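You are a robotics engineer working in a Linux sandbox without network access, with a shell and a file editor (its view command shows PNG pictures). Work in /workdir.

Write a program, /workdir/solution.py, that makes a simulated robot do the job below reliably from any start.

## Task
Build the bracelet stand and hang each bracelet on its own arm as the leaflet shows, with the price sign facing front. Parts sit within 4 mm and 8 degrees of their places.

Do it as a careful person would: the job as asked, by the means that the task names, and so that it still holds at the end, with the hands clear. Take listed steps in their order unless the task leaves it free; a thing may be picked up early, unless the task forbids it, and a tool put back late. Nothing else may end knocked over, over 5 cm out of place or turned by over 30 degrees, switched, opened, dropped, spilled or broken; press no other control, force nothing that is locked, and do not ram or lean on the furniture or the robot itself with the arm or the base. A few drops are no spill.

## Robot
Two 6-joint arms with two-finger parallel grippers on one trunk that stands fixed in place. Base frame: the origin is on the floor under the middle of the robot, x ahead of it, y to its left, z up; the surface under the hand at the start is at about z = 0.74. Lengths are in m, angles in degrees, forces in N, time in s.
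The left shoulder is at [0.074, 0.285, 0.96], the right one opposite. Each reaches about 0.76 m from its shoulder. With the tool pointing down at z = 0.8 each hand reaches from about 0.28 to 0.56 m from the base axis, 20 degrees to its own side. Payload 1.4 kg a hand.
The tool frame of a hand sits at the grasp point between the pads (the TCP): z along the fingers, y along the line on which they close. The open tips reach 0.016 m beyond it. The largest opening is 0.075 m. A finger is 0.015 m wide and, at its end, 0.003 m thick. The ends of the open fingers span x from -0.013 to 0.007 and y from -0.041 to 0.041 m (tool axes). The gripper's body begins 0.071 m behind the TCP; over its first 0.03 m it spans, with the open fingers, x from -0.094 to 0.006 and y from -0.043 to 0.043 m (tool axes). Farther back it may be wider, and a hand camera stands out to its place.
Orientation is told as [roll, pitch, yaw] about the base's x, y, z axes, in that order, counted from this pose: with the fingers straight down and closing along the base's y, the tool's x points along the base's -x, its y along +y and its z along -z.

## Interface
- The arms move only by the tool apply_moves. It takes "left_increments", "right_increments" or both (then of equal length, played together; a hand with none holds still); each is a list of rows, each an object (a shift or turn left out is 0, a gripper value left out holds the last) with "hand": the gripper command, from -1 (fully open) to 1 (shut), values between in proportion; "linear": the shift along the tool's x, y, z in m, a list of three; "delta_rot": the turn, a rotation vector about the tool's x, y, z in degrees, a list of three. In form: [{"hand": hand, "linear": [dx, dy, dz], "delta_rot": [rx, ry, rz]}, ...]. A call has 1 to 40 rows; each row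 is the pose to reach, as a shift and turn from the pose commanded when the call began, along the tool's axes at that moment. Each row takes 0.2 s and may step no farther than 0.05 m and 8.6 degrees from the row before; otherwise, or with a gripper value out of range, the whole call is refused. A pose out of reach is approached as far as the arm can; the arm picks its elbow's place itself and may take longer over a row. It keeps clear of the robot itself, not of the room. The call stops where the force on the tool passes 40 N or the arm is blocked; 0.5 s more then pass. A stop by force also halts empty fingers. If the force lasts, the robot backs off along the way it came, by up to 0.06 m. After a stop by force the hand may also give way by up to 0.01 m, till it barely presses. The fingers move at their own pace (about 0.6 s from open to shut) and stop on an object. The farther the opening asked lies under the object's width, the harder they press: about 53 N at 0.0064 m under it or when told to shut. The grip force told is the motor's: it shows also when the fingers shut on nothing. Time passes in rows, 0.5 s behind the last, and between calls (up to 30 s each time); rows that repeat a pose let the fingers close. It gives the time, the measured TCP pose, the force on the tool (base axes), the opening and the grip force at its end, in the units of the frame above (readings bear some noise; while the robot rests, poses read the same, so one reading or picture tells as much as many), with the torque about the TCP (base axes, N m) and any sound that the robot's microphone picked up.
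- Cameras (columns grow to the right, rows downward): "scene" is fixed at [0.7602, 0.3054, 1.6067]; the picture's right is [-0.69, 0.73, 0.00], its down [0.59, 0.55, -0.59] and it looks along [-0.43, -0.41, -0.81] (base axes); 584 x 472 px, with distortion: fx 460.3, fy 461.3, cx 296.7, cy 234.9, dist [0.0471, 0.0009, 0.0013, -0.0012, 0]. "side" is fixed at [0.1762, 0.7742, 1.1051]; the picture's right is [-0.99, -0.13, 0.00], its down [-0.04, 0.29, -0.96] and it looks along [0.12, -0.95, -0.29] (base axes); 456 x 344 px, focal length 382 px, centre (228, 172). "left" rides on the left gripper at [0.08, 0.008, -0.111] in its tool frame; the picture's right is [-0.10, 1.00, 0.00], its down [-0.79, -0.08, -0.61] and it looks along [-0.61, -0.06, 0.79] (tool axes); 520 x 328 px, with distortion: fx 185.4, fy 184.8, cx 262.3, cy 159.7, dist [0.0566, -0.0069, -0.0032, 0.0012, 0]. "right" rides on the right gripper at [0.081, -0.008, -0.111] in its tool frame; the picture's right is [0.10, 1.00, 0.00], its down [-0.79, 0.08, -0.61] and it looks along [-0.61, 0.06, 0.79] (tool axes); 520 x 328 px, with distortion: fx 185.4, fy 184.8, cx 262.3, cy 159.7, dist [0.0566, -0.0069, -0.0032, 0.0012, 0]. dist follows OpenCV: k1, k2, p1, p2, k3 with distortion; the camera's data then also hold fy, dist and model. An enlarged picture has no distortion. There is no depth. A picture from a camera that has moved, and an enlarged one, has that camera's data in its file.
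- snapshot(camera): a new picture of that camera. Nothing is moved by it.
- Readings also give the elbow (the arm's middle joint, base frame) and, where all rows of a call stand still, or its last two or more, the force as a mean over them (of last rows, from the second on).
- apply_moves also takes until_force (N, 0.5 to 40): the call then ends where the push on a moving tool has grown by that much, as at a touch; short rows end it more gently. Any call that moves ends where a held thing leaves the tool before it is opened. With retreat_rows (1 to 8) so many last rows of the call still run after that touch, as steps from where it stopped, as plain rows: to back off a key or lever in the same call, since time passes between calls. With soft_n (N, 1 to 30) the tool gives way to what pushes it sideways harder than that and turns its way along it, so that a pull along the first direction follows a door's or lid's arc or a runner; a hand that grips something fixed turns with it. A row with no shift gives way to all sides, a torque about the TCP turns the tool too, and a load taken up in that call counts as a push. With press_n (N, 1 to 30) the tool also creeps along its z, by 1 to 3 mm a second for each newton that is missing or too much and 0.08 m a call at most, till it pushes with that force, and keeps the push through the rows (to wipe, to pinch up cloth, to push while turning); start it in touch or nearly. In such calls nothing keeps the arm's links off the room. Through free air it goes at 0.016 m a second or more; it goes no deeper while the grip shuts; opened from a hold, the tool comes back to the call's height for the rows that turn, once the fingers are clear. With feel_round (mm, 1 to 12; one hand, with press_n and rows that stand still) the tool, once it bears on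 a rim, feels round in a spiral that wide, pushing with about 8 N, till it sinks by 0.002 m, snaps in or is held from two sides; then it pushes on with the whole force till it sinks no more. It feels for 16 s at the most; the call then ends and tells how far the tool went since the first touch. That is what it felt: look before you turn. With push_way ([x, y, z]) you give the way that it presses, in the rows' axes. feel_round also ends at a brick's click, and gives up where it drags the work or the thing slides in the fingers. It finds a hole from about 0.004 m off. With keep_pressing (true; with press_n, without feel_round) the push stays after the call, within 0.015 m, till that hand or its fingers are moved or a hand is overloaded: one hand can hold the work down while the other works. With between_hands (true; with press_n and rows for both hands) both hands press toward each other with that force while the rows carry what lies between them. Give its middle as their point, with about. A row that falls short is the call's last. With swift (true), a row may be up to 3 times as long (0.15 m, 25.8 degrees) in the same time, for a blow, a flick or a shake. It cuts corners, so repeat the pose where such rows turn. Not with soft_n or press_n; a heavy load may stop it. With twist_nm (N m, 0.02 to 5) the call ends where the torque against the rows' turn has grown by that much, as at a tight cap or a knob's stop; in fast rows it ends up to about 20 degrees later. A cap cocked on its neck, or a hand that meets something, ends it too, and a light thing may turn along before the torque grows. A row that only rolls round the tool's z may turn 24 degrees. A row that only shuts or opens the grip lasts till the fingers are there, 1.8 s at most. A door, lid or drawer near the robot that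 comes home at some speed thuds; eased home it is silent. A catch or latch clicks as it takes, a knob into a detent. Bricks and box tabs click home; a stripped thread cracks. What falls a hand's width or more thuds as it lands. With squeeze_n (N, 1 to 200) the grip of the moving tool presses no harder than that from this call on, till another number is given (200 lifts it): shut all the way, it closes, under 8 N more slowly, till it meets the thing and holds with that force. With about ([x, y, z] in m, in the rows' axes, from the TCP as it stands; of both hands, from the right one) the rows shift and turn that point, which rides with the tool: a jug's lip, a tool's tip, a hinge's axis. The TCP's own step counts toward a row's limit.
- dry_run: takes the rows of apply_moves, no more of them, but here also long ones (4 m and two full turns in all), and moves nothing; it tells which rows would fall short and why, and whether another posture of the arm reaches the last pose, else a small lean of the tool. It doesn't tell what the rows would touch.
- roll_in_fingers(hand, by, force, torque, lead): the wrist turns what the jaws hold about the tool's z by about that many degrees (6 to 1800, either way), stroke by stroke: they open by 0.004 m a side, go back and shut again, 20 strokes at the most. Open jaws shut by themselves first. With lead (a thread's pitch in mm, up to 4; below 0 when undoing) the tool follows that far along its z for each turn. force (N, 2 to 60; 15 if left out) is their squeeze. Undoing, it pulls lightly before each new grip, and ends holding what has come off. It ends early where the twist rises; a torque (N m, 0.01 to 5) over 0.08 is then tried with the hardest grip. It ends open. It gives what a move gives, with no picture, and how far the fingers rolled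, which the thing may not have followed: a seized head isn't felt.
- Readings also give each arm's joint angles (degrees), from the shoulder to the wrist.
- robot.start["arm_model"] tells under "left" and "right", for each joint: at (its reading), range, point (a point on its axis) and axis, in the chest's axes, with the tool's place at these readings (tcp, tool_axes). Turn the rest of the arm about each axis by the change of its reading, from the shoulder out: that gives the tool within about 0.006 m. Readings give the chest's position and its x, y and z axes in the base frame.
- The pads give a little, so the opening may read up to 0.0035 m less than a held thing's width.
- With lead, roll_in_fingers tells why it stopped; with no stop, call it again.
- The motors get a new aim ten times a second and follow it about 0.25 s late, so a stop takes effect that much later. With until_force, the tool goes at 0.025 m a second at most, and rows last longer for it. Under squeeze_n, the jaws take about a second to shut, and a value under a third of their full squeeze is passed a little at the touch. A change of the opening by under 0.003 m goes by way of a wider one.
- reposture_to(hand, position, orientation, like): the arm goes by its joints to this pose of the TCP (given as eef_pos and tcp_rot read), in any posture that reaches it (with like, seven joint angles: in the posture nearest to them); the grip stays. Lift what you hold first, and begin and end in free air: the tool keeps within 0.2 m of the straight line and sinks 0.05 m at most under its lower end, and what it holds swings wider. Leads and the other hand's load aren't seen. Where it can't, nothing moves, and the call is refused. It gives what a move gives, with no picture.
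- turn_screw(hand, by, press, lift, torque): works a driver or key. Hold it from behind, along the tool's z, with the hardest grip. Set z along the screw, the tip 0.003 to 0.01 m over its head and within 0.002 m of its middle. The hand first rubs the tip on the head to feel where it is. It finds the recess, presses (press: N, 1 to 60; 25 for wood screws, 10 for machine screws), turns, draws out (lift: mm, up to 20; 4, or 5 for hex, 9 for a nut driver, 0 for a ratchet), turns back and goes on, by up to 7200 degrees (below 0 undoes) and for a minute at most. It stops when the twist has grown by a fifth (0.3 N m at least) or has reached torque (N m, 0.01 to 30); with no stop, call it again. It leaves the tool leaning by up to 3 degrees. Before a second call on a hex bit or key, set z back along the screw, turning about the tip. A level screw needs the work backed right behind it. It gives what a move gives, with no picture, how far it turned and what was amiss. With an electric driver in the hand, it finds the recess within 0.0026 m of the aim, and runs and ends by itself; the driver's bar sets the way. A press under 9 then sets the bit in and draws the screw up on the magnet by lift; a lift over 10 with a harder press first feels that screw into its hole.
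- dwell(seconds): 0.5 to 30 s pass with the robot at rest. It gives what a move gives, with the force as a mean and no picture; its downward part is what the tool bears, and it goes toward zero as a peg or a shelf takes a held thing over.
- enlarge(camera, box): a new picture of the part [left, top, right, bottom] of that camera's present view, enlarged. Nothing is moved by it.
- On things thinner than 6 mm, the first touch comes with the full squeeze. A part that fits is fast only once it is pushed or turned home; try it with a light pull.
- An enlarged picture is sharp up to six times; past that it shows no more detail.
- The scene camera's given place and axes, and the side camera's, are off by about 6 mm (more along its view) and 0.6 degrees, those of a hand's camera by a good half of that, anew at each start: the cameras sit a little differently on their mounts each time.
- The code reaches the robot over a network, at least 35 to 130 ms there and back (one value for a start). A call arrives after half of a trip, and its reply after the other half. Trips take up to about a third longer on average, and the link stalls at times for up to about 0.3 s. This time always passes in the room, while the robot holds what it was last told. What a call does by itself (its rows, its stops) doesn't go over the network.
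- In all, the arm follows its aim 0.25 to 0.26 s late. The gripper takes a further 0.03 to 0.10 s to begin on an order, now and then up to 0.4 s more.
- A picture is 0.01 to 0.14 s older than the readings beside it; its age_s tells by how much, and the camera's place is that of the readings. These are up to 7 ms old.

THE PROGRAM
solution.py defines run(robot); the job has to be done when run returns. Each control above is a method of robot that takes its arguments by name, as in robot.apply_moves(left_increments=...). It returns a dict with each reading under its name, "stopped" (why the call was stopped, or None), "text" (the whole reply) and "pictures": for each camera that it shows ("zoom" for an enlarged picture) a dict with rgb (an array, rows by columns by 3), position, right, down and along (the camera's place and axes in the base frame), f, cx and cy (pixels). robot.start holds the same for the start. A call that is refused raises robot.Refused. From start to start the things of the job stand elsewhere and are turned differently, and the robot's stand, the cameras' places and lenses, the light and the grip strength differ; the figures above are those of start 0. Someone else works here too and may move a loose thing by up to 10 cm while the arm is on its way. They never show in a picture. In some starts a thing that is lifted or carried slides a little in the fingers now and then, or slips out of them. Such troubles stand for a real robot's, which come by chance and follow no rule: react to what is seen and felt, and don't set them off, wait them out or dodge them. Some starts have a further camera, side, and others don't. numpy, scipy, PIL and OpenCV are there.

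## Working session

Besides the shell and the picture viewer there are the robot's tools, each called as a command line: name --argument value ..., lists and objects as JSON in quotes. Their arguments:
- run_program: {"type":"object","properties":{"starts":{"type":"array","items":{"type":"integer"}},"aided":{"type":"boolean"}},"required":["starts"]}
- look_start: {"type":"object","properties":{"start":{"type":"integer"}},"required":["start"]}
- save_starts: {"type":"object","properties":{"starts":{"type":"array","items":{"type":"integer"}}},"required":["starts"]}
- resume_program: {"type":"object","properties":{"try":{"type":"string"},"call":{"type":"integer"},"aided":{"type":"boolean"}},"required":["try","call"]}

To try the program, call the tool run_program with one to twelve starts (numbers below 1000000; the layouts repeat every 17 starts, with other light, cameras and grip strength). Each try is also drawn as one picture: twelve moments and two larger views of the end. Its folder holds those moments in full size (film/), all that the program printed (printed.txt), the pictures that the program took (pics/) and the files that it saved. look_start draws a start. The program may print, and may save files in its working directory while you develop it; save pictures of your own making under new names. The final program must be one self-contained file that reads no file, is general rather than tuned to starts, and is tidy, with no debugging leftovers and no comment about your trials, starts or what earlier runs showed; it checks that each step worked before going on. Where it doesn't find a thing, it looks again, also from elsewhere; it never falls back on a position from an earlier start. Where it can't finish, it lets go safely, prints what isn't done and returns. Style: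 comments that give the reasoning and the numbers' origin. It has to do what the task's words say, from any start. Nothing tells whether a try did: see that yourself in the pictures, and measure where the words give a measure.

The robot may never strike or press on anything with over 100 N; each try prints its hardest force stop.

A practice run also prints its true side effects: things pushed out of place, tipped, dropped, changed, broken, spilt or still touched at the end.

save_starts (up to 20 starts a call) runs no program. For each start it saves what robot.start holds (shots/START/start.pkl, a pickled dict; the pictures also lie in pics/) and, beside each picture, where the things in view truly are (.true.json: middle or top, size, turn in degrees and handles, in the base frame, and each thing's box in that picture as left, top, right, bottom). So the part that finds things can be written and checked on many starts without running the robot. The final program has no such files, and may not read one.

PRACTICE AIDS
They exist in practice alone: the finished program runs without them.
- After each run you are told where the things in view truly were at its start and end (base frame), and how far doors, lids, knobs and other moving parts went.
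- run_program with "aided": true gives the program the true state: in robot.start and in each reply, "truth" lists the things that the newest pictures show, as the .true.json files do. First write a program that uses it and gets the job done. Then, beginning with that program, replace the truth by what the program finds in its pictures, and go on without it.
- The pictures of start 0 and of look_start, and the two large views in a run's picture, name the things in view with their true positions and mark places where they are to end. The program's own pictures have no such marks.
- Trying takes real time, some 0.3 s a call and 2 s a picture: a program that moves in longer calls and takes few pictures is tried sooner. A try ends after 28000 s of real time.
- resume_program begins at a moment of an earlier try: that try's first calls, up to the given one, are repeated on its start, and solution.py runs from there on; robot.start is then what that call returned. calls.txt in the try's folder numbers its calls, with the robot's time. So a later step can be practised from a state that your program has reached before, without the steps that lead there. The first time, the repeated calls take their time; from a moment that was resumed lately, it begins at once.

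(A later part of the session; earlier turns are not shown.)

```bash
cd /workdir; cat src/c_world.py
```

```text
# ------------------------------------------------------------------------------------ what is where

class Node:
    """A pose that the filter estimates, relative to a parent node or to the robot's base."""

    def __init__(self, world, local, covariance, parent=None):
        self.world, self.local, self.parent = world, local, parent
        self.index = world.enter(self, covariance)

    @property
    def pose(self):
        return self.local if self.parent is None else self.parent.pose @ self.local

    def jacobian(self):
        """How the state's errors move this node, as a twist in the base frame."""
        J = self.world.zeros() if self.parent is None else self.parent.jacobian()
        J[:, self.index] += adjoint(self.pose)
        return J

    def correct(self, step):
        self.local = self.local @ from_twist(step[self.index])

    def loosen(self, covariance):
        self.world.P[self.index, self.index] += covariance

    def attach(self, parent):
        """Lets the node ride on another parent from now on, keeping all that is known of its pose."""
        pose, J = self.pose, self.jacobian()
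        if parent is not None:
            J -= parent.jacobian()
        self.world.replace(self.index, adjoint(inv(pose)) @ J)
        self.parent, self.local = parent, pose if parent is None else inv(parent.pose) @ pose

    def reframe(self, turn):
        """Counts the pose in a frame so turned, which a symmetric shape allows."""
        J = self.world.zeros()
        J[:, self.index] = adjoint(inv(turn))
        self.world.replace(self.index, J)
        self.local = self.local @ turn

    def put(self, local, covariance, parent=None):
        """Forgets the pose and starts anew from this one."""
        self.world.replace(self.index, self.world.zeros())
        self.parent, self.local = parent, local
        self.loosen(covariance)

    def relative(self, other):
        """Jacobian of this node's pose against another's, in this node's axes."""
        return adjoint(inv(self.pose)) @ (self.jacobian() - other.jacobian())


class Body(Node):
    """A thing of the scene. give is the covariance of the shift that a nudge or a slip might cause."""
    # A body whose place is not known is kept far overhead, out of sight and out of the way.
    NOWHERE = at(z=10)

    def __init__(self, world, kind, local=NOWHERE):
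        super().__init__(world, local, spread(0, 0))
        self.kind, self.shape, self.give = kind, SHAPES[kind], spread(0, 0)
        # Of a bar: the turns of its frame that may have the socket underneath.
        self.sockets = EYE[None]
        world.bodies.append(self)

    @property
    def lost(self):
        return self.pose[2, 3] > 5

    @property
    def bears(self):
        return any(b.parent is self for b in self.world.bodies)

    @property
    def root(self):
        return self.parent.root if isinstance(self.parent, Body) else self

    @property
    def obstacle(self):
        """Shape and pose to keep clear of. The least touch turns a bracelet that hangs, so it counts as thicker."""
        return SHAPES["halo"] if self.kind in BRACELETS and isinstance(self.parent, Body) else self.shape, self.pose

    def reframe(self, turn):
        super().reframe(turn)
        self.give, self.sockets = adjoint(inv(turn)) @ self.give @ adjoint(inv(turn)).T, inv(turn) @ self.sockets

    def put(self, local, covariance, parent=None):
        super().put(local, covariance, parent)
        self.give = covariance

    def forget(self):
        self.put(self.NOWHERE, spread(0, 0))


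class Fingertip:
    """A finger as a thing to be seen: matching it ties the hand's camera to the pads."""
    shape, kind = SHAPES["fingertip"], "fingertip"

    def __init__(self, arm, sign):
        self.arm, self.sign = arm, sign

    @property
    def pose(self):
        return self.arm.pose @ np.diag([1.0, self.sign, 1, 1]) @ at(y=self.arm.opening / 2)

    def relative(self, other):
        mirror = np.diag([1.0, self.sign, 1, self.sign, 1, self.sign])
        frame = self.arm.pose @ at(y=self.sign * self.arm.opening / 2)
        return mirror @ adjoint(inv(frame)) @ (self.arm.jacobian() - other.jacobian())


class Arm:
    """An arm as the filter sees it: true joint = reading + constant bias + wander - slack."""
    # In degrees, from pictures of a fixed thing in many postures: two standard deviations, how far a motor
    # can turn before its link follows, and how much of that slack is left after a move.
    BIAS = np.array([0.7, 1.3, 1.0, 2.0, 1.5, 2.5])
    WANDER = np.array([0.2, 0.25, 0.25, 0.35, 0.3, 0.25])
    FREE_PLAY = np.array([0.16, 0.06, 0.08, 0.1, 0.16, 0.16])
    BACKLASH = np.array([0.09, 0, 0, 0, 0.055, 0.07])

    def __init__(self, world, name, reading):
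        self.world, self.name, self.side = world, name, SIDES[name]
        self.bias, self.wander, self.slack = np.zeros((3, 6))
        self.index = world.enter(self, np.diag(np.radians(np.r_[self.BIAS, self.WANDER]) ** 2))
        self.wander_index = slice(self.index.start + 6, self.index.stop)
        self.q = self.seen_q = inverse(self.side, self.read_pose(reading))
        self.read(reading)
        self.held = None

    def read_pose(self, reading):
        roll, pitch, yaw = reading[self.name + "_tcp_rot"]
        return at(*reading[self.name + "_eef_pos"]) @ rz(yaw) @ ry(pitch) @ rx(roll) @ DOWN

    def read(self, reading):
        q = inverse(self.side, self.read_pose(reading))
        if not np.isnan(q).any():
            self.slack, self.q = np.clip(self.slack + q - self.q, -self.FREE_PLAY, self.FREE_PLAY), q
        self.opening = reading[self.name + "_grip_width"]
        self.grip_force = reading[self.name + "_grip_force"]
        self.wrench = np.r_[reading[self.name + "_wrist_force"], reading[self.name + "_moment"]]
        self.pose = forward(self.side, self.angles)

    def age(self):
        """Forgets as much of the wander as the arm's travel since the last picture warrants."""
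        keep = np.exp(-0.5 * (norm(self.q - self.seen_q) / 30) ** 2)
        fresh = self.WANDER ** 2 * (1 - keep ** 2) + np.minimum(abs(self.q - self.seen_q) / 3, 0.04) ** 2
        P, i = self.world.P, self.wander_index
        P[i] *= keep
        P[:, i] *= keep
        P[i, i] += np.diag(fresh + 0.004 ** 2) * np.radians(1) ** 2
        self.wander, self.seen_q = self.wander * keep, self.q
        self.pose = forward(self.side, self.angles)

    def loosen(self, share):
        self.world.P[self.wander_index, self.wander_index] += np.diag(np.radians(self.WANDER) ** 2) * share

    def jacobian(self):
        J = self.world.zeros()
        J[:, self.index] = np.tile(jacobian(self.side, self.angles), 2)
        return J

    def correct(self, step):
        step = np.degrees(step[self.index])
        self.bias, self.wander = self.bias + step[:6], self.wander + step[6:]
        self.pose = forward(self.side, self.angles)

    @property
    def angles(self):
        return self.q + self.bias + self.wander - self.slack

    def balls(self):
        return arm_balls(self.side, self.angles, self.opening)


def camera_pose(picture):
    T = at(*picture["position"])
    u, _, v = np.linalg.svd(np.array([picture["right"], picture["down"], picture["along"]]).T)
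    T[:3, :3] = u @ v
    return T


class World:
    """The Kalman filter over all nodes."""
    SIZE = 480

    def __init__(self, robot):
        self.robot, start = robot, robot.start
        self.P, self.owners = np.zeros((self.SIZE, self.SIZE)), [None] * self.SIZE
        # ground lists the places (x, y) at which things stood at first; between them there is table for sure.
        self.bodies, self.views, self.ground = [], [], []
        # Where the plans take the robot's body to be.
        self.trunk = EYE
        self.arms = [Hand(self, name, start) for name in SIDES]
        self.cameras, self.lenses = {}, start["pictures"]
        # The mounts' errors are those that the robot's description gives, largest along the view.
        for name, arm in zip((*SIDES, "scene"), (*self.arms, None)):
            picture = start["pictures"][name]
            self.cameras[name] = (
                Node(self, camera_pose(picture), spread([0.006, 0.006, 0.012], 0.6)) if arm is None else
                Node(self, inv(arm.read_pose(start)) @ camera_pose(picture), spread([0.003, 0.003, 0.005], 0.4), arm))

    def call(self, control, **arguments):
        try:
            reply = getattr(self.robot, control)(**arguments)
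        except self.robot.Refused as refusal:
            raise Trouble(f"{control} was refused: {refusal}") from refusal
        for arm in self.arms:
            if arm.name + "_eef_pos" in reply:
                arm.read(reply)
        return reply

    def zeros(self):
        return np.zeros((6, self.SIZE))

    def enter(self, owner, covariance):
        n = len(covariance)
        first = next(i for i in range(0, self.SIZE, 6) if not any(self.owners[i:i + n]))
        index = slice(first, first + n)
        self.owners[index] = [owner] * n
        self.P[index, index] = covariance
        return index

    def remove(self, node):
        for body in self.bodies:
            if body.parent is node:
                body.attach(node.parent)
        for group in (self.bodies, self.views):
            if node in group:
                group.remove(node)
        self.replace(node.index, self.zeros())
        self.owners[node.index] = [None] * 6

    def replace(self, index, J):
        """Makes the errors at index equal to J times the present errors."""
        rows = J @ self.P
        self.P[index], self.P[:, index] = rows, rows.T
        self.P[index, index] = rows @ J.T

    def update(self, A, S, solution, H):
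        """Takes in a fit of the quantities A @ state, which had the prior S and gained the information H."""
        PA = self.P @ A.T
        step = PA @ np.linalg.solve(S, solution)
        self.P -= PA @ np.linalg.solve(np.eye(len(S)) + H @ S, H) @ PA.T
        self.P = (self.P + self.P.T) / 2
        for owner in dict.fromkeys(self.owners):
            if owner is not None:
                owner.correct(step)

    def constrain(self, node, other, local, covariance):
        """Takes in that a node has about this pose in the frame of another."""
        A = node.relative(other)
        S, H = A @ self.P @ A.T + 1e-14 * np.eye(6), np.linalg.inv(covariance)
        miss = to_twist(inv(node.pose) @ other.pose @ local)
        self.update(A, S, S @ np.linalg.solve(S + covariance, miss), H)

    def snapshot(self):
        return self.P.copy(), [(owner, dict(vars(owner))) for owner in dict.fromkeys(self.owners) if owner]

    def restore(self, snapshot):
        self.P = snapshot[0].copy()
        for owner, state in snapshot[1]:
            vars(owner).update(state)

    def doubt(self, node, other):
        """Covariance of a node's pose against another's."""
        A = node.relative(other)
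        return A @ self.P @ A.T


# ------------------------------------------------------------------------------------------ pictures

class View(Node):
    """An undistorted picture. Taken off its camera, it stays in the filter and serves for things found later."""

    def __init__(self, world, name, picture):
        for arm in world.arms:
            arm.age()
        camera = world.cameras[name]
        super().__init__(world, EYE, spread(0.0001, 0.015), camera)
        self.name, self.matched = name, {}
        self.rgb, self.f = np.ascontiguousarray(picture["rgb"]), picture["f"]
        self.centre = np.array([picture["cx"], picture["cy"]])
        self.size = np.array(self.rgb.shape[1::-1])
        self.lens = np.array([[self.f, 0, self.centre[0]], [0, self.f, self.centre[1]], [0, 0, 1]])
        # An earlier view from the same place, if there is one; in that view, layout has the bodies' poses then.
        self.earlier, self.layout = None, {}
        # The arms as they stood, in the camera's frame; another arm's place is known less well.
        to_camera, self.blinds, balls = inv(self.pose), [], []
        for arm in world.arms:
            own = camera.parent is arm
            self.blinds += [(SHAPES["finger"], to_camera @ Fingertip(arm, sign).pose, 0.0012 if own else 0.003)
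                            for sign in (1, -1)] + [(SHAPES["palm"], to_camera @ arm.pose, 0.003)]
            if not own:
                balls.append(np.c_[apply(to_camera, arm.balls()), RADII][:PALM.start + 7])
        self.blinds.append((SHAPES["trunk"], to_camera, 0.006))
        self.balls = np.vstack(balls)
        world.views.append(self)

    def pixels(self, points):
        return points[..., :2] / np.maximum(points[..., 2:], 1e-3) * self.f + self.centre

    def shows(self, points, things, robot=True):
        """Whether points in the camera's frame are in the picture, with no (shape, pose, grow) before them."""
        u = self.pixels(points)
        index = np.flatnonzero((points[:, 2] > 0.02) & (u > 3).all(1) & (u < self.size - 4).all(1))
        if robot:
            index = index[~behind_balls(points[index], np.zeros(3), self.balls[:, :3], self.balls[:, 3])]
        for shape, T, grow in things + self.blinds * robot:
            back = inv(T)
            index = index[~shape.hides(apply(back, points[index]), back[:3, 3], grow)]
        shown = np.zeros(len(points), bool)
        shown[index] = True
        return shown

    def trace(self, shape, T, things, robot=True):
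        """Points 4 pixels apart on a shape's visible edges: in its frame, in the picture, and their normals."""
        edges = shape.outline(inv(T)[:3, 3])
        seen = apply(T, edges)
        depths = np.maximum(seen[:, :2, 2], 0.03).prod(1)
        lengths = norm(np.cross(seen[:, 0], seen[:, 1]), axis=1) / depths * self.f / 4
        ends = np.cumsum(lengths)
        marks = np.arange(0.5, lengths.sum())
        i = np.searchsorted(ends, marks)
        points = edges[i, 1] + ((ends[i] - marks) / lengths[i])[:, None] * (edges[i, 0] - edges[i, 1])
        shown = self.shows(apply(T, points), things + [(shape, T, -2e-4)], robot)
        points, i = points[shown], i[shown]
        u = self.pixels(apply(T, points))
        along = self.pixels(apply(T, points + 1e-3 * (edges[i, 1] - edges[i, 0]))) - u
        normals = along[:, ::-1] * [-1, 1] / (norm(along, axis=1)[:, None] + 1e-12)
        outward = (normals * (u - self.pixels(seen[i, 2]))).sum(1, keepdims=True) > 0
        return points, u, np.where(outward, normals, -normals)

    def edges_near(self, u, normals, reach, dark):
        """Offsets and weights of the five strongest edges along each normal; if dark, only out of black."""
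        steps = np.arange(-reach - 2, reach + 2.1, 0.5)
        across = u[:, None] + steps[:, None] * normals[:, None]
        along = (normals[:, ::-1] * [-1, 1])[:, None]
        profile = sum(cv2.remap(self.rgb, (across + k * along).astype(np.float32), None, cv2.INTER_LINEAR,
                                borderMode=cv2.BORDER_REPLICATE).astype(np.float32) for k in (-1.3, 0, 1.3))
        profile = np.log(profile / 3 + 20)
        slope = 2 * gaussian_filter1d(profile, 1.4, axis=1, order=1, mode="nearest")
        g = norm(slope, axis=2)
        if dark:
            g *= (slope.sum(2) > 0) & (np.roll(profile[..., 0], 6, 1) < np.log(125))
        peaks = np.where((g[:, 1:-1] > g[:, :-2]) & (g[:, 1:-1] >= g[:, 2:]), g[:, 1:-1], 0)
        rows, i = np.arange(len(g))[:, None], np.argsort(-peaks, 1)[:, :5]
        a, b, c = g[rows, i], g[rows, i + 1], g[rows, i + 2]
        strength = peaks[rows, i] ** 2
        # Wood grain and noise stay under some 5 % a pixel.
        return steps[i + 1] + 0.25 * np.clip((a - c) / (a - 2 * b + c - 1e-9), -2, 2), strength / (strength + 0.06 ** 2)

    @cached_property
    def ground(self):
        """The points of the table's plane under every third pixel, in the camera's frame."""
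        u = np.stack(np.meshgrid(*[np.arange(1, n + 3, 3) for n in self.size]), -1)
        rays = np.dstack([np.minimum(u, self.size - 5).clip(4) - self.centre, np.full(u.shape[:2], self.f)]) / self.f
        return rays * np.clip((TABLE - self.pose[2, 3]) / np.minimum(rays @ self.pose[2, :3], -1e-3), 0, 2)[..., None]

    @cached_property
    def clear(self):
        """Mask of the pixels that the robot leaves free."""
        free = self.shows(self.ground.reshape(-1, 3), []).reshape(self.ground.shape[:2])
        return free.repeat(3, 0).repeat(3, 1)[:self.size[1], :self.size[0]]

    @cached_property
    def paints(self):
        """For each paint, how likely each pixel shows it (0 to 255)."""
        levels = np.log(cv2.GaussianBlur(self.rgb, (0, 0), 0.6).astype(np.float32) + 8)
        free = self.clear[1::3, 1::3]
        ground = apply(self.pose, self.ground[:free.shape[0], :free.shape[1]])
        # Most of the work area is bare table, whose colour tells the exposure and the cast.
        work = free & (abs(ground[..., 0] - 0.5) < 0.19) & (abs(ground[..., 1] + 0.05) < 0.6)
        sample = levels[1::3, 1::3][work if work.sum() > 50 else free]
        redness = sample[:, 0] - sample[:, 1]
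        yellow = (redness < 0.33) & (sample[:, 1] - sample[:, 2] > 0.17) & (sample[:, 1] > np.median(sample[:, 1]) - 0.1)
        levels -= np.median(sample[yellow] if yellow.sum() > 20 else sample, 0)
        light, red, blue = levels.mean(2), levels[..., 0] - levels[..., 1], levels[..., 2] - levels[..., 1]
        odds = {}
        for paint, l, r, b, r_slope, b_slope, *sigmas in PAINTS:
            sl, sr, sb = (1.25 * x + 0.006 for x in sigmas)
            d = light - l
            far = (d / sl) ** 2 + ((red - r - r_slope * d) / sr) ** 2 + ((blue - b - b_slope * d) / sb) ** 2
            odds[paint] = odds.get(paint, 0) + (1 + far / 5) ** -4 / (sl * sr * sb)
        total = sum(odds.values()) + 0.3
        return {paint: (255 * p / total).astype(np.uint8) for paint, p in odds.items()}

    @cached_property
    def changes(self):
        """How surely (0 to 255) each pixel has changed since the earlier view, and a mask of where that tells."""
        then = self.earlier
        # With the two pictures laid over each other by the table's plane, what stands on it is a pixel or two off.
        planes = [view.lens @ (inv(view.pose) @ at(z=TABLE))[:3, [0, 1, 3]] for view in (self, then)]
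        valid = then.clear.copy()
        for body in then.layout:
            if self.moved(body):
                valid &= ~then.covers(body.shape, then.layout[body])
        old = cv2.warpPerspective(np.dstack([then.rgb, valid]), planes[0] @ np.linalg.inv(planes[1]), tuple(self.size))
        valid = self.clear & (cv2.erode(old[..., 3], np.ones((7, 7))) > 0)
        now, old = (np.log(cv2.GaussianBlur(rgb, (0, 0), 0.8).astype(np.float32) + 20) for rgb in (self.rgb, old[..., :3]))
        now -= np.median((now - old)[valid], 0) if valid.any() else 0
        beyond = now - np.clip(now, cv2.erode(old, np.ones((5, 5))), cv2.dilate(old, np.ones((5, 5))))
        # Grain stays under some 3 %.
        return (255 * np.clip(norm(beyond, axis=2) / 0.06 - 0.5, 0, 1)).astype(np.uint8), valid

    def moved(self, body):
        """Whether a body is known to have moved since the earlier view."""
        distance, angle = gap(self.earlier.pose @ self.earlier.layout[body], body.pose)
        return distance + np.radians(angle) * body.shape.radius > 0.008

    def covers(self, shape, T):
        """Mask of the pixels that a shape covers, a little widened; its pose is in the camera's frame."""
        mask = np.zeros(self.rgb.shape[:2], np.uint8)
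        for corners in (apply(T, piece) for solid in shape.solids for piece in solid.pieces):
            if corners[:, 2].min() > 0.02:
                cv2.fillConvexPoly(mask, cv2.convexHull(self.pixels(corners).round().astype(np.int32)), 1)
        return cv2.dilate(mask, np.ones((5, 5), np.uint8)) > 0


# Colours against the table's, as logarithms, measured under many lights: brightness, red over green,
# blue over green, how the last two change with brightness, and the three standard deviations.
PAINTS = [("table", 0.00, 0.00, 0.00, -0.12, 0.20, 0.11, 0.02, 0.04),
          ("wood", -0.84, 0.30, -0.22, -0.18, 0.34, 0.32, 0.04, 0.07),
          ("wood", -0.38, 0.23, -0.05, -0.18, 0.35, 0.17, 0.03, 0.05),
          ("linen", 0.12, -0.08, 0.20, -0.14, 0.19, 0.18, 0.02, 0.03),
          ("tray", -0.44, 0.11, -0.03, -0.17, 0.29, 0.28, 0.03, 0.07),
          ("dark", -0.72, 0.09, 0.14, -0.17, 0.40, 0.25, 0.03, 0.06),
          ("pink", -0.30, 0.32, 0.38, -0.16, 0.21, 0.28, 0.06, 0.11),
          ("orange", -0.65, 0.33, -0.59, -0.16, 0.52, 0.32, 0.05, 0.21),
          ("green", -0.73, -0.59, -0.26, -0.03, 0.34, 0.27, 0.20, 0.07),
          ("blue", -0.73, -0.30, 0.94, -0.16, -0.04, 0.30, 0.12, 0.16),
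          ("red", -0.87, 0.78, 0.09, -0.39, 0.31, 0.34, 0.19, 0.12),
          ("black", -1.25, 0.01, 0.17, -0.14, 0.14, 0.40, 0.07, 0.15)]


def ray(camera, body):
    """The direction in which a body has a camera, in the body's axes."""
    eye = (inv(body.pose) @ camera.pose)[:3, 3] - body.shape.middle
    return eye / norm(eye)


def edge_on(camera, body):
    """Whether a camera sees a flat part from near its plane, where a shift in that plane goes unnoticed."""
    return abs(ray(camera, body)[1]) < (0.25 if body.kind in BRACELETS else 0.4 if body.kind == "sign" else 0)


class Match:
    """Fits the poses of some bodies to the edges in one view, within what the filter allows.

    Each body has seven unknowns: its twist against the camera, and by how many pixels its outline is
    too wide. The last keeps blur and rounded corners from being read as a change of distance.
    support is the share of each outline that lies on an edge, length its number of points. weakest is
    that share among the points that tell of one motion, for the worst motion: a post that has slid along
    itself still has most of its outline on edges, but not its ends.
    """

    def __init__(self, view, bodies, tries=1, enough=0.85):
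        world = view.world
        self.view, self.bodies = view, bodies
        to_camera = inv(view.pose)
        self.poses = [to_camera @ b.pose for b in bodies]
        self.others = [(b.shape, to_camera @ b.pose, 0.0015) for b in world.bodies if b not in bodies]
        self.A = np.vstack([np.vstack([b.relative(view), np.zeros(world.SIZE)]) for b in bodies])
        # No shape is true to better than some 0.1 mm (a finger's slopes to some degrees), and no picture
        # to better than a part of a pixel.
        noise = []
        for body, T in zip(bodies, self.poses):
            pixel = norm(T[:3, 3]) / view.f
            shift = 1e-4 + 0.3 * pixel
            tilt = 0.04 if isinstance(body, Fingertip) else shift / body.shape.radius
            noise += [shift] * 3 + [tilt] * 3 + [0.3 + 1.2e-4 / pixel]
        self.S = self.A @ world.P @ self.A.T + np.diag(noise) ** 2
        # Seen by its edge, the sign tells its direction well, but its distance wrongly by up to a centimetre.
        for k, body in enumerate(bodies):
            if body.kind == "sign" and edge_on(view, body):
                self.S[7 * k:7 * k + 3, 7 * k:7 * k + 3] += 0.008 ** 2 * np.outer(ray(view, body), ray(view, body))
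        self.prior = np.linalg.inv(self.S)
        best = None
        # A fit from afar may catch on the wrong edges, so a poor one is tried again from other guesses.
        for attempt in range(tries):
            self.x = np.linalg.cholesky(self.S) @ RANDOM.normal(size=len(self.S)) * (attempt > 0)
            self.support, self.weakest, self.length = np.zeros((3, len(bodies)))
            self.blur = 0
            for narrow in (0.5 if attempt else 1, 0.25, 0):
                self.sweep(narrow)
            merit = self.score - 0.003 * self.x @ self.prior @ self.x
            if best is None or merit > best[0]:
                best = merit, self.x, self.H, self.support, self.weakest, self.length
            if best[0] > enough or self.blur < 1.5:
                break
        _, self.x, self.H, self.support, self.weakest, self.length = best

    @property
    def quality(self):
        return 0.6 * self.support + 0.4 * self.weakest

    @property
    def score(self):
        return self.quality @ self.length / (self.length.sum() + 4)

    def moved(self, k):
        return self.poses[k] @ from_twist(self.x[7 * k:7 * k + 6])

    def slopes(self, T, points, normals):
        """Pixels of the points, and how a twist and a widening move them along their normals."""
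        c = apply(T, points)
        g = (np.c_[normals, -(normals * c[:, :2]).sum(1) / c[:, 2]] * self.view.f / c[:, 2:]) @ T[:3, :3]
        return self.view.pixels(c), np.c_[g, np.cross(points, g), np.ones(len(g))]

    def sweep(self, narrow):
        """Finds the edges near the present outlines and settles on them, from coarse to fine."""
        view, found = self.view, {}
        things = [(b.shape, self.moved(k), -2e-4) for k, b in enumerate(self.bodies)]
        for k, body in enumerate(self.bodies):
            T, block, tip = things[k][1], slice(7 * k, 7 * k + 7), isinstance(body, Fingertip)
            points, u, normals = view.trace(body.shape, T, self.others + things[:k] + things[k + 1:], not tip)
            keep = points[:, 2] > -0.012 if tip else np.ones(len(points), bool)
            self.length[k], self.support[k], self.weakest[k] = keep.sum(), 0, 0
            if keep.sum() >= 8:
                points, u, normals = points[keep], u[keep], normals[keep]
                J = self.slopes(T, points, normals)[1]
                sigma = np.clip(narrow * np.sqrt(((J @ self.S[block, block]) * J).sum(1).mean()), 1.0, 14)
                found[k] = (points, u, normals, sigma, *view.edges_near(u, normals, int(2.5 * sigma) + 1, tip))
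                self.blur = max(self.blur, sigma)
        for share in np.linspace(1, 0, 6):
            self.H, pull = 0 * self.S, np.zeros(len(self.S))
            for k, (points, u, normals, sigma, offsets, weights) in found.items():
                block, width = slice(7 * k, 7 * k + 7), max(0.7, 1.3 * sigma * 0.35 ** (1 - share))
                now, J = self.slopes(self.moved(k), points, normals)
                misses = offsets - (((now - u) * normals).sum(1) + self.x[7 * k + 6])[:, None]
                w = weights * np.exp(-0.5 * (misses / width) ** 2)
                total = w.sum(1)
                trust = total / (total + 0.3)
                if not share:
                    self.rate(k, J[:, :6], trust > 0.35)
                # Neighbouring points err alike, so each counts as less sharp than it is.
                Jw = J.T * trust / (1.5 * width) ** 2
                self.H[block, block], pull[block] = Jw @ J, Jw @ ((w * misses).sum(1) / (total + 1e-9))
            self.x = self.x + np.linalg.solve(self.H + self.prior, pull - self.prior @ self.x)

    def rate(self, k, J, on):
        # Two points' worth of trust is given to every motion, so that one which barely shows doesn't count.
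        scale = self.view.f / norm(apply(self.poses[k], [self.bodies[k].shape.middle]))
        floor = 2 * np.diag(np.repeat([scale, scale * self.bodies[k].shape.radius], 3) ** 2)
        self.support[k] = on.mean()
        self.weakest[k] = eigh(J[on].T @ J[on] + floor, J.T @ J + floor, eigvals_only=True)[0]

    def commit(self):
        self.view.world.update(self.A, self.S, self.x, self.H)
        self.view.matched = {**self.view.matched, **dict(zip(self.bodies, zip(self.support, self.weakest, self.length)))}
```

```bash
cd /workdir; cat src/h_skills.py
```

```text
# ------------------------------------------------------------------------------------- handling a part

def make_sure(hand, body, face_on=False):
    """Sees a body where it is thought to be, with another camera or from elsewhere if need be."""
    world, spots = hand.world, apply(body.pose, [p for _, p in body.shape.spots])
    face_on |= body.kind in BRACELETS and body.parent in world.arms
    names = [name for name in (hand.name, "scene", hand.other.name) if share_seen(world, name, spots, body) > 0.3]
    best, verdicts = [name for name in names if not (face_on and edge_on(world.cameras[name], body))], []
    for name in best or names * bool(hand.other.held):
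        verdicts.append(look(world, name, [body], hull_of(body, 0.025))[body])
        if verdicts[-1]:
            return
    # With both hands at the part there is no looking from elsewhere; it is enough that no view speaks against it.
    if hand.other.held is body and False not in verdicts:
        return
    if not hand.other.held and go_and_see(hand.other, spots, body, across=body.pose[:3, [0, 2]] * face_on):
        look(world, hand.other.name, [], spots, enlarged=False)
        seen = look(world, hand.other.name, [body], hull_of(body, 0.025))[body]
        hand.other.park()
        if seen:
            return
    raise Missing(body)


def look_round(hand, centre, *bodies):
    """Ties the hand to all that stands about a place, and makes sure of the bodies named."""
    for body, seen in look(hand.world, hand.name, bodies, centre[None], enlarged=False).items():
        if seen is False:
            make_sure(hand, body)


def check_hold(hand):
    """Finds out how the part sits in the fingers, where it may have slid or turned."""
    part = hand.held
    if not hand.grips():
        raise Missing(part, "has slipped out of the fingers")
    # It slides mostly downward, which the hand's own camera may not notice.
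    down = np.r_[hand.pose[2, :3] * [0.003, 0, 0.003] @ part.local[:3, :3], 0, 0, 0]
    part.loosen(in_hand(part.local, [0.001, 0.0001, 0.001], [0.2, 1, 0.2]) + np.outer(down, down))
    make_sure(hand, part)


def close_on(hold, part, askew=EYE):
    """Brings a hand to a part that stands somewhere or is held by the other hand, and shuts it there.

    Gives the part's pose in the hand.
    """
    hand, world = hold.hand, part.world

    def aim(back):
        return part.pose @ askew @ hold.grasp @ at(z=-back)

    # Askew, the sign takes up more of the gap: a millimetre for each degree.
    opening = hold.width + 2 * PLAY + 0.001 * gap(askew, EYE)[1] * (part.kind == "sign")
    hand.travel(aim(BACK), opening, short=0.06)
    look_round(hand, part.pose[:3, 3], part)
    hand.travel(aim(BACK))
    for back in (BACK / 2, 0):
        make_sure(hand, part)
        hand.slide(aim(back))
    # The pads set three of the six freedoms right as they shut.
    local = inv(hold.grasp @ from_twist(to_twist(inv(aim(0)) @ hand.pose) * [1, 0, 1, 0, 1, 0]))
    hand.grip(0)
    hand.width = hold.width
    if not (hand.grips() and hold.width - 0.005 < hand.opening < hold.width + 0.004):
        hand.grip(opening)
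        hand.withdraw(hand.pose @ at(z=-BACK))
        raise Missing(part, "is not between the fingers")
    return local


def grasp(hold, part, askew=EYE):
    local = close_on(hold, part, askew)
    part.put(local, in_hand(local, [0.001, 0.0004, 0.001], [1, 2, 1]), hold.hand)
    part.give = in_hand(local, [0.012, 0.001, 0.012], [1.5, 10, 1.5]) + spread(0, [0, 8 * (part.kind in BRACELETS), 0])
    hold.hand.load(part)


def let_go(hand):
    hand.load(None)
    hand.grip(hand.width + 2 * PLAY)
    hand.withdraw(hand.pose @ at(z=-BACK))


def back_off(hand):
    """Leaves a tight place the way that is safe there: a part is lifted, other things are let go of."""
    part = hand.held
    if part and not hand.grips():
        part.forget()
        hand.load(None)
    elif part and bar_through(part):
        part.attach(bar_through(part))
        hand.load(None)
    if not hand.held and hand.grips() and hand.grip_force > 10:
        hand.grip(hand.opening + 2 * PLAY)
    if hand.room(hand.angles[None], hand.obstacles())[0] < 0.004 and not (hand.held and part.kind in BRACELETS):
        with suppress(Trouble):
            hand.withdraw(at(z=0.03) @ hand.pose if hand.held else hand.pose @ at(z=-0.03))


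def find_socket(bar):
    """Narrows down the side on which a bar that has fallen has its socket, and turns its frame to suit."""
    world = bar.world
    grid = np.array([(x, y, 0) for x in np.linspace(-0.005, 0.005, 4) for y in np.linspace(-0.005, 0.005, 4)])
    samples = np.vstack([grid, rectangle(0.021, 0.023, 0)]) - [0, 0, BAR_HALF]

    def examine(name):
        view = picture(world, name, hull_of(bar))
        seen = fit(view, [bar])[bar]
        things = [(b.shape, inv(view.pose) @ b.pose, 0.001) for b in world.bodies if b is not bar]
        for side in bar.sockets if seen else ():
            face = inv(view.pose) @ bar.pose @ side
            points = apply(face, samples)
            if len(bar.sockets) > 1 and face[:3, 2] @ points[0] > 0.3 * norm(points[0]) and view.shows(points, things).all():
                u, v = view.pixels(points).round().astype(int).T
                levels = cv2.GaussianBlur(view.rgb, (0, 0), 1)[v, u].sum(1)
                # A plain side varies by a tenth or so; the socket is at most 0.4 times as bright as its rim.
                depth = levels[:16].min() / np.median(levels[16:])
                if not 0.5 < depth < 0.75:
                    bar.sockets = bar.sockets[(gap(bar.sockets, side)[1] < 45) == (depth <= 0.5)]
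                print("   side", name, "%.2f" % depth, len(bar.sockets))
        world.remove(view)

    examine("scene")
    for side in sorted(bar.sockets, key=lambda side: (bar.pose @ side)[2, 2]):
        face = bar.pose @ side @ at(z=-0.001)
        for hand in sorted((h for h in world.arms if not h.held), key=lambda h: h.side * (0.1 * face[1, 2] - face[1, 3])):
            if len(bar.sockets) > 1 and (gap(bar.sockets, side)[1] < 45).any() and face[2, 2] < 0.7:
                if not hand.other.held:
                    hand.other.park()
                if go_and_see(hand, apply(face, samples), across=2 * face[:3, :2]):
                    look_round(hand, face[:3, 3], bar)
                    examine(hand.name)
    bar.reframe(bar.sockets[0])


def comes_along(hand, bearer, seat):
    """Whether the thing that the held part stood in has been lifted with it."""
    world = hand.world
    view, before = picture(world, hand.name), world.snapshot()
    bearer.loosen(spread([0.003, 0.003, 0.015], 2))
    match = Match(view, [bearer], 12)
    risen = (view.pose @ match.moved(0) @ seat - bearer.pose @ seat)[2, 3]
    world.restore(before)
    world.remove(view)
    print("   along %.2f %.1f" % (match.score, risen * 1e3))
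    return match.score > 0.6 and risen > 0.014


def pick(hold, part):
    hand, bearer, seat, way = hold.hand, part.parent, part.local, origin(part).way
    hand.other.park()
    grasp(hold, part, inv(part.pose) @ hold.poses[0])
    start = hand.pose
    hand.slide(*[at(*shift) @ start for shift in way], step=0.003)
    # A tenon can wedge in its hole.
    if bearer is not None and part.kind in POSTS and comes_along(hand, bearer, seat):
        hand.slide(start, step=0.002)
        part.put(seat, spread(0.0005, 1), bearer)
        let_go(hand)
        raise Missing(bearer, "was lifted with the " + part.kind)
    check_hold(hand)


def take_over(hold, part):
    giver = hold.hand.other
    hold.hand.park()
    giver.travel(hold.poses[0] @ inv(part.local))
    check_hold(giver)
    grasp(hold, part)
    let_go(giver)
    check_hold(hold.hand)


def shaken(hand, parent):
    """Any touch may have nudged the stand, bent the arm or turned the part between the pads."""
    hand.held.loosen(in_hand(hand.held.local, [0.0007, 0.0001, 0.0007], [0.1, 0.5, 0.1]))
    parent.root.loosen(resting(parent.root.pose, 0.001, 0.3, 0.01))
    hand.loosen(0.3)


def watch(hand, parent, spot, half, within):
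    """Looks at the held part and its parent about a spot, till their gap there is known within so much."""
    world, part, witnesses = hand.world, hand.held, []

    def look_with(name):
        before = part.local
        if share_seen(world, name, cube(spot, half / 2), part, parent) > 0.3:
            if look(world, name, [part, parent], cube(spot, half), shifted=name != hand.name)[part]:
                witnesses.append(world.cameras[name])
            # What the hand's own camera told is void if the part turns out to sit otherwise.
            if gap(before, part.local)[0] > 0.003 and name != hand.name:
                look_with(hand.name)

    def unseen():
        """Seen by its edge alone, the sign can seem far surer of its place than it is."""
        return part.kind == "sign" and all(edge_on(camera, part) for camera in witnesses)

    def doubt():
        A = adjoint(inv(at(*spot[:3, 3])) @ part.pose)[:3]
        values, vectors = np.linalg.eigh(A @ world.doubt(part, parent) @ A.T * np.outer([1, 1, 0.5], [1, 1, 0.5]))
        return np.sqrt(values[-1]), vectors[:, -1:]

    if not hand.grips() or False in look(world, hand.name, [part, parent], cube(spot, half), shifted=False).values():
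        check_hold(hand)
        look_round(hand, spot[:3, 3], parent)
        look_with(hand.name)
    for name in (hand.other.name, "scene"):
        if doubt()[0] > within * 0.7 or unseen():
            look_with(name)
    for _ in range(2):
        across = part.pose[:3, [0, 2]] if unseen() else doubt()[1]
        if (doubt()[0] > within or unseen()) and go_and_see(hand.other, cube(spot, half / 2), part, parent, across=across):
            look_round(hand.other, spot[:3, 3])
            look_with(hand.other.name)
    print("   doubt %.2f" % (doubt()[0] * 1e3))


def plug(hold, part, joint):
    """Sets the held part into its joint, sees it home and lets go."""
    hand, parent, depth = hold.hand, joint.parent, joint.depth
    part.reframe(inv(hold.poses[-1]) @ joint.pose())
    # Where more than one side of a fallen bar could not be seen, these are tried in turn.
    unsure = len(part.sockets) > 1
    # A degree's turn moves the ends of the sign by all of its slot's play.
    half, askew = (0.04, 0.4) if part.kind == "sign" else (0.02, 1.0)

    def aim(height, shift=(0, 0), yaw=0):
        return joint.pose(height) @ at(*shift) @ rz(yaw) @ inv(part.local)

    def tip():
        return (part.local @ joint.tip)[:3, 3]

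    def offset():
        return apply(inv(joint.pose() @ joint.tip) @ hand.pose, [tip()])[0]

    def poised(shift, askew):
        return hand.poised(aim(depth - joint.lead_in, shift), tip(), HOVER + joint.lead_in, askew)

    def wiggle(target, goal):
        """Circles about a target under a light, growing push, till the part is down to a goal height.

        The circling keeps the joints from sticking, so that the hole can lead the part. The arm skids off
        what it presses on, so each round is shifted by what the last one missed.
        """
        middle = target
        for count in range(7):
            if offset()[2] > goal:
                height = min(offset()[2], depth) - 0.001
                circle = [aim(height, middle + 0.0014 * rz(a)[:2, 0], 2 * askew * rz(a)[1, 0]) for a in range(45, 720, 60)]
                hand.slide(*circle, aim(height, middle), press=0.6 + 0.3 * count, point=joint.mouth[:3, 3])
                middle = np.clip(middle + 0.7 * (target - offset()[:2]), -0.006, 0.006)
                print("   wiggled", offset() * 1e3)
        return offset()[2] <= goal

    def enter(shift):
        shaken(hand, parent)
        for _ in range(2):
            watch(hand, parent, joint.mouth @ at(z=HOVER / 2), half, 0.0005)
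            print("   offset", offset() * 1e3)
            if hand.line_up(lambda: poised(shift, askew), askew) < 0.5:
                break
        hand.lower(tip(), offset()[2] - depth + 0.005)
        print("   lowered", offset() * 1e3)
        return wiggle(shift, depth - 0.0035)

    def sink():
        for _ in range(2):
            for newtons in (0, 4, 8):
                if offset()[2] > 0.001:
                    hand.slide(aim(-0.002, offset()[:2] / 2), step=0.002, press=newtons, point=joint.mouth[:3, 3])
                    print("   pushed", newtons, offset() * 1e3)
            shaken(hand, parent)
            watch(hand, parent, joint.mouth, half, 0.001)
            print("   offset", offset() * 1e3)
            if offset()[2] < 0.0025:
                return norm(offset()[:2]) < 0.004 and joint.upright(part)
            wiggle(offset()[:2] / 2, offset()[2] - 0.002)
        return False

    hand.other.park()
    hand.travel(aim(depth + HOVER + 0.004), short=0.05)
    check_hold(hand)
    look_round(hand, joint.mouth[:3, 3], parent, part)
    # The soft wrist lets a blocked part skid away from it but not toward it, so the aim is a little short.
    strut = apply(inv(joint.mouth), [links(hand.side, hand.reach(aim(depth)))[4][:3, 3]])[0]
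    short = joint.lead_in / 3 * np.clip(5 * strut[:2] / max(strut[2], 0.01), -1, 1)
    hand.travel(at(z=0.002) @ forward(hand.side, poised(short, 0)))
    for attempt in range(2 if unsure else 6):
        # Should the sight be a little off, later tries scatter round the aim.
        if enter(short + RANDOM.normal(0, 0.0002 * attempt, 2)) and sink():
            break
        hand.slide(aim(depth + 0.003, offset()[:2]), aim(depth + HOVER), step=0.002)
        part.loosen(in_hand(part.local, [0.002, 0.0003, 0.002], [0.3, 2, 0.3]))
        check_hold(hand)
    else:
        if unsure:
            part.sockets = part.sockets[1:]
            part.reframe(part.sockets[0])
        elif part.kind == "bar":
            part.sockets = SIDES_OF_BAR
        raise Trouble(f"the {part.kind} does not enter its joint")
    joint.take(part)
    part.sockets = EYE[None]
    let_go(hand)
    make_sure(hand, part, face_on=part.kind == "sign")


def hang(hold, part, peg):
    """Threads the held bracelet onto its bar, unless it is on already, and lets go."""
    hand, bar = hold.hand, peg.parent
    local, way = inv(bar.pose) @ hold.poses[-1], peg.site(part).way

    def aim(shift):
        return at(*shift) @ bar.pose @ local @ inv(part.local)

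    def miss():
        """How far the ring is from where it is to be let go, in the bar's axes."""
        return (inv(bar.pose) @ part.pose - local)[:3, 3]

    print("   twist %.0f lean %.0f" % (np.degrees(np.arctan(local[1, 1] / local[0, 1])), np.degrees(np.arcsin(local[2, 1]))))
    if not bar_through(part):
        hand.other.park()
        hand.travel(aim(way[-1]), short=0.05)
        check_hold(hand)
        look_round(hand, bar.pose[:3, 3], bar, part)
        hand.travel(aim(way[-1]))
        look_round(hand, bar.pose[:3, 3], bar, part)
        check_hold(hand)
        shaken(hand, bar)
        watch(hand, bar, bar.pose @ at(np.sign(local[0, 3]) * 0.09), 0.05, 0.0012)
    hand.slide(*[aim(shift) for shift in way[::-1]])
    shaken(hand, bar)
    watch(hand, bar, part.pose, 0.055, 0.0015)
    print("   threaded", miss() * 1e3)
    if norm(miss() - way[0]) > 0.013:
        hand.withdraw(at(*way[-1] - way[0]) @ hand.pose)
        raise Missing(part, "bracelet has not slipped onto its bar")
    for count in range(5):
        if not count or abs(miss()[0]) > 0.0007:
            hand.slide(aim([0, 0, 0]), step=0.002)
            print("   placed", miss() * 1e3)
    part.reframe(min(part.shape.turns, key=lambda T: gap(peg.seat, local @ T)[1]))
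    peg.take(part)
    let_go(hand)
    look_round(hand, bar.pose[:3, 3], bar)
    make_sure(hand, part)


def set_down(hand):
    """Puts the held part on a free patch of the table."""
    part, world = hand.held, hand.world
    with suppress(Trouble):
        check_hold(hand)
    obstacles, balls, n = hand.obstacles(), part.shape.balls, 1500
    spots = RANDOM.dirichlet(np.full(len(world.ground), 0.05), n) @ world.ground + RANDOM.normal(0, 0.01, (n, 2))
    # A bar lies as well on any of its sides.
    rests = chain(part.shape.rests, SIDES_OF_BAR if part.kind == "bar" else EYE)
    # Where the fingers would meet the table, it may be let go up to a centimetre over it.
    poses = chain(at(*spots.T, TABLE + choice([0.002, 0.006, 0.01], n)) @ rz(uniform(-180, 180, n)), rests)
    room = clearance(apply(poses, balls[:, :3]), balls[:, 3], obstacles, 0, 0.05)
    # It must lie safely, so the freer it is and the lower its middle, the better.
    costs = 100 * (apply(poses, [part.shape.middle])[:, 0, 2] - TABLE - room)
    free, turns = room > 0.008, part.shape.turns[::len(part.shape.turns) // 8 + 1]
    site = Site(chain(poses[free], turns), [(0, 0, 0.03)], np.repeat(costs[free], len(turns)))
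    holds = best_holds(hand, [site], inv(part.local)[None], np.array([hand.width]), np.zeros(1), obstacles, 1.5)
    if not holds:
        raise Trouble(f"no place to set the {part.kind} down")
    pose = holds[0].poses[0]
    hand.travel(at(z=0.03) @ pose @ inv(part.local))
    look_round(hand, pose[:3, 3])
    hand.slide(pose @ inv(part.local))
    part.put(at(z=TABLE - apply(pose, part.shape.corners)[:, 2].min()) @ pose, resting(pose, 0.005, 6))
    let_go(hand)


def drag(post, shift):
    """Shifts the stand over the table by a post that stands in it."""
    world, base, obstacles = post.world, post.parent, scenery(post)
    grasps, widths, costs = post.shape.grasps(3000)
    # Held low, the post levers least in its hole.
    costs += 30 * (apply(post.pose, grasps[:, :3, 3])[:, 2] - TABLE)
    holds = [h for hand in world.arms for h in best_holds(hand, [Site(post.pose, [shift])], grasps, widths, costs, obstacles)[:1]]
    if not holds:
        raise Trouble("no grasp to shift the stand by")
    hold = min(holds, key=lambda h: h.cost)
    hand, way = hold.hand, shift / norm(shift)
    hand.other.park()
    close_on(hold, post)
    start, before = hand.pose, base.pose
    # The soft arm would trail by 5 mm for each newton of the stand's friction, so it is told to pull as well.
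    with suppress(Trouble):
        for newtons in range(4, 13):
            if (hand.pose - start)[:3, 3] @ way < norm(shift) - 0.005:
                hand.slide(at(*shift) @ start, step=0.002, press=newtons, point=start[:3, 3], way=way)
    turn = hand.pose @ inv(start)
    moved = at(*hand.pose[:2, 3]) @ rz(np.degrees(np.arctan2(turn[1, 0], turn[0, 0]))) @ at(*-start[:2, 3]) @ before
    base.put(moved, resting(moved, 0.005, 4))
    let_go(hand)
    look_round(hand, post.pose[:3, 3], base, post)
```

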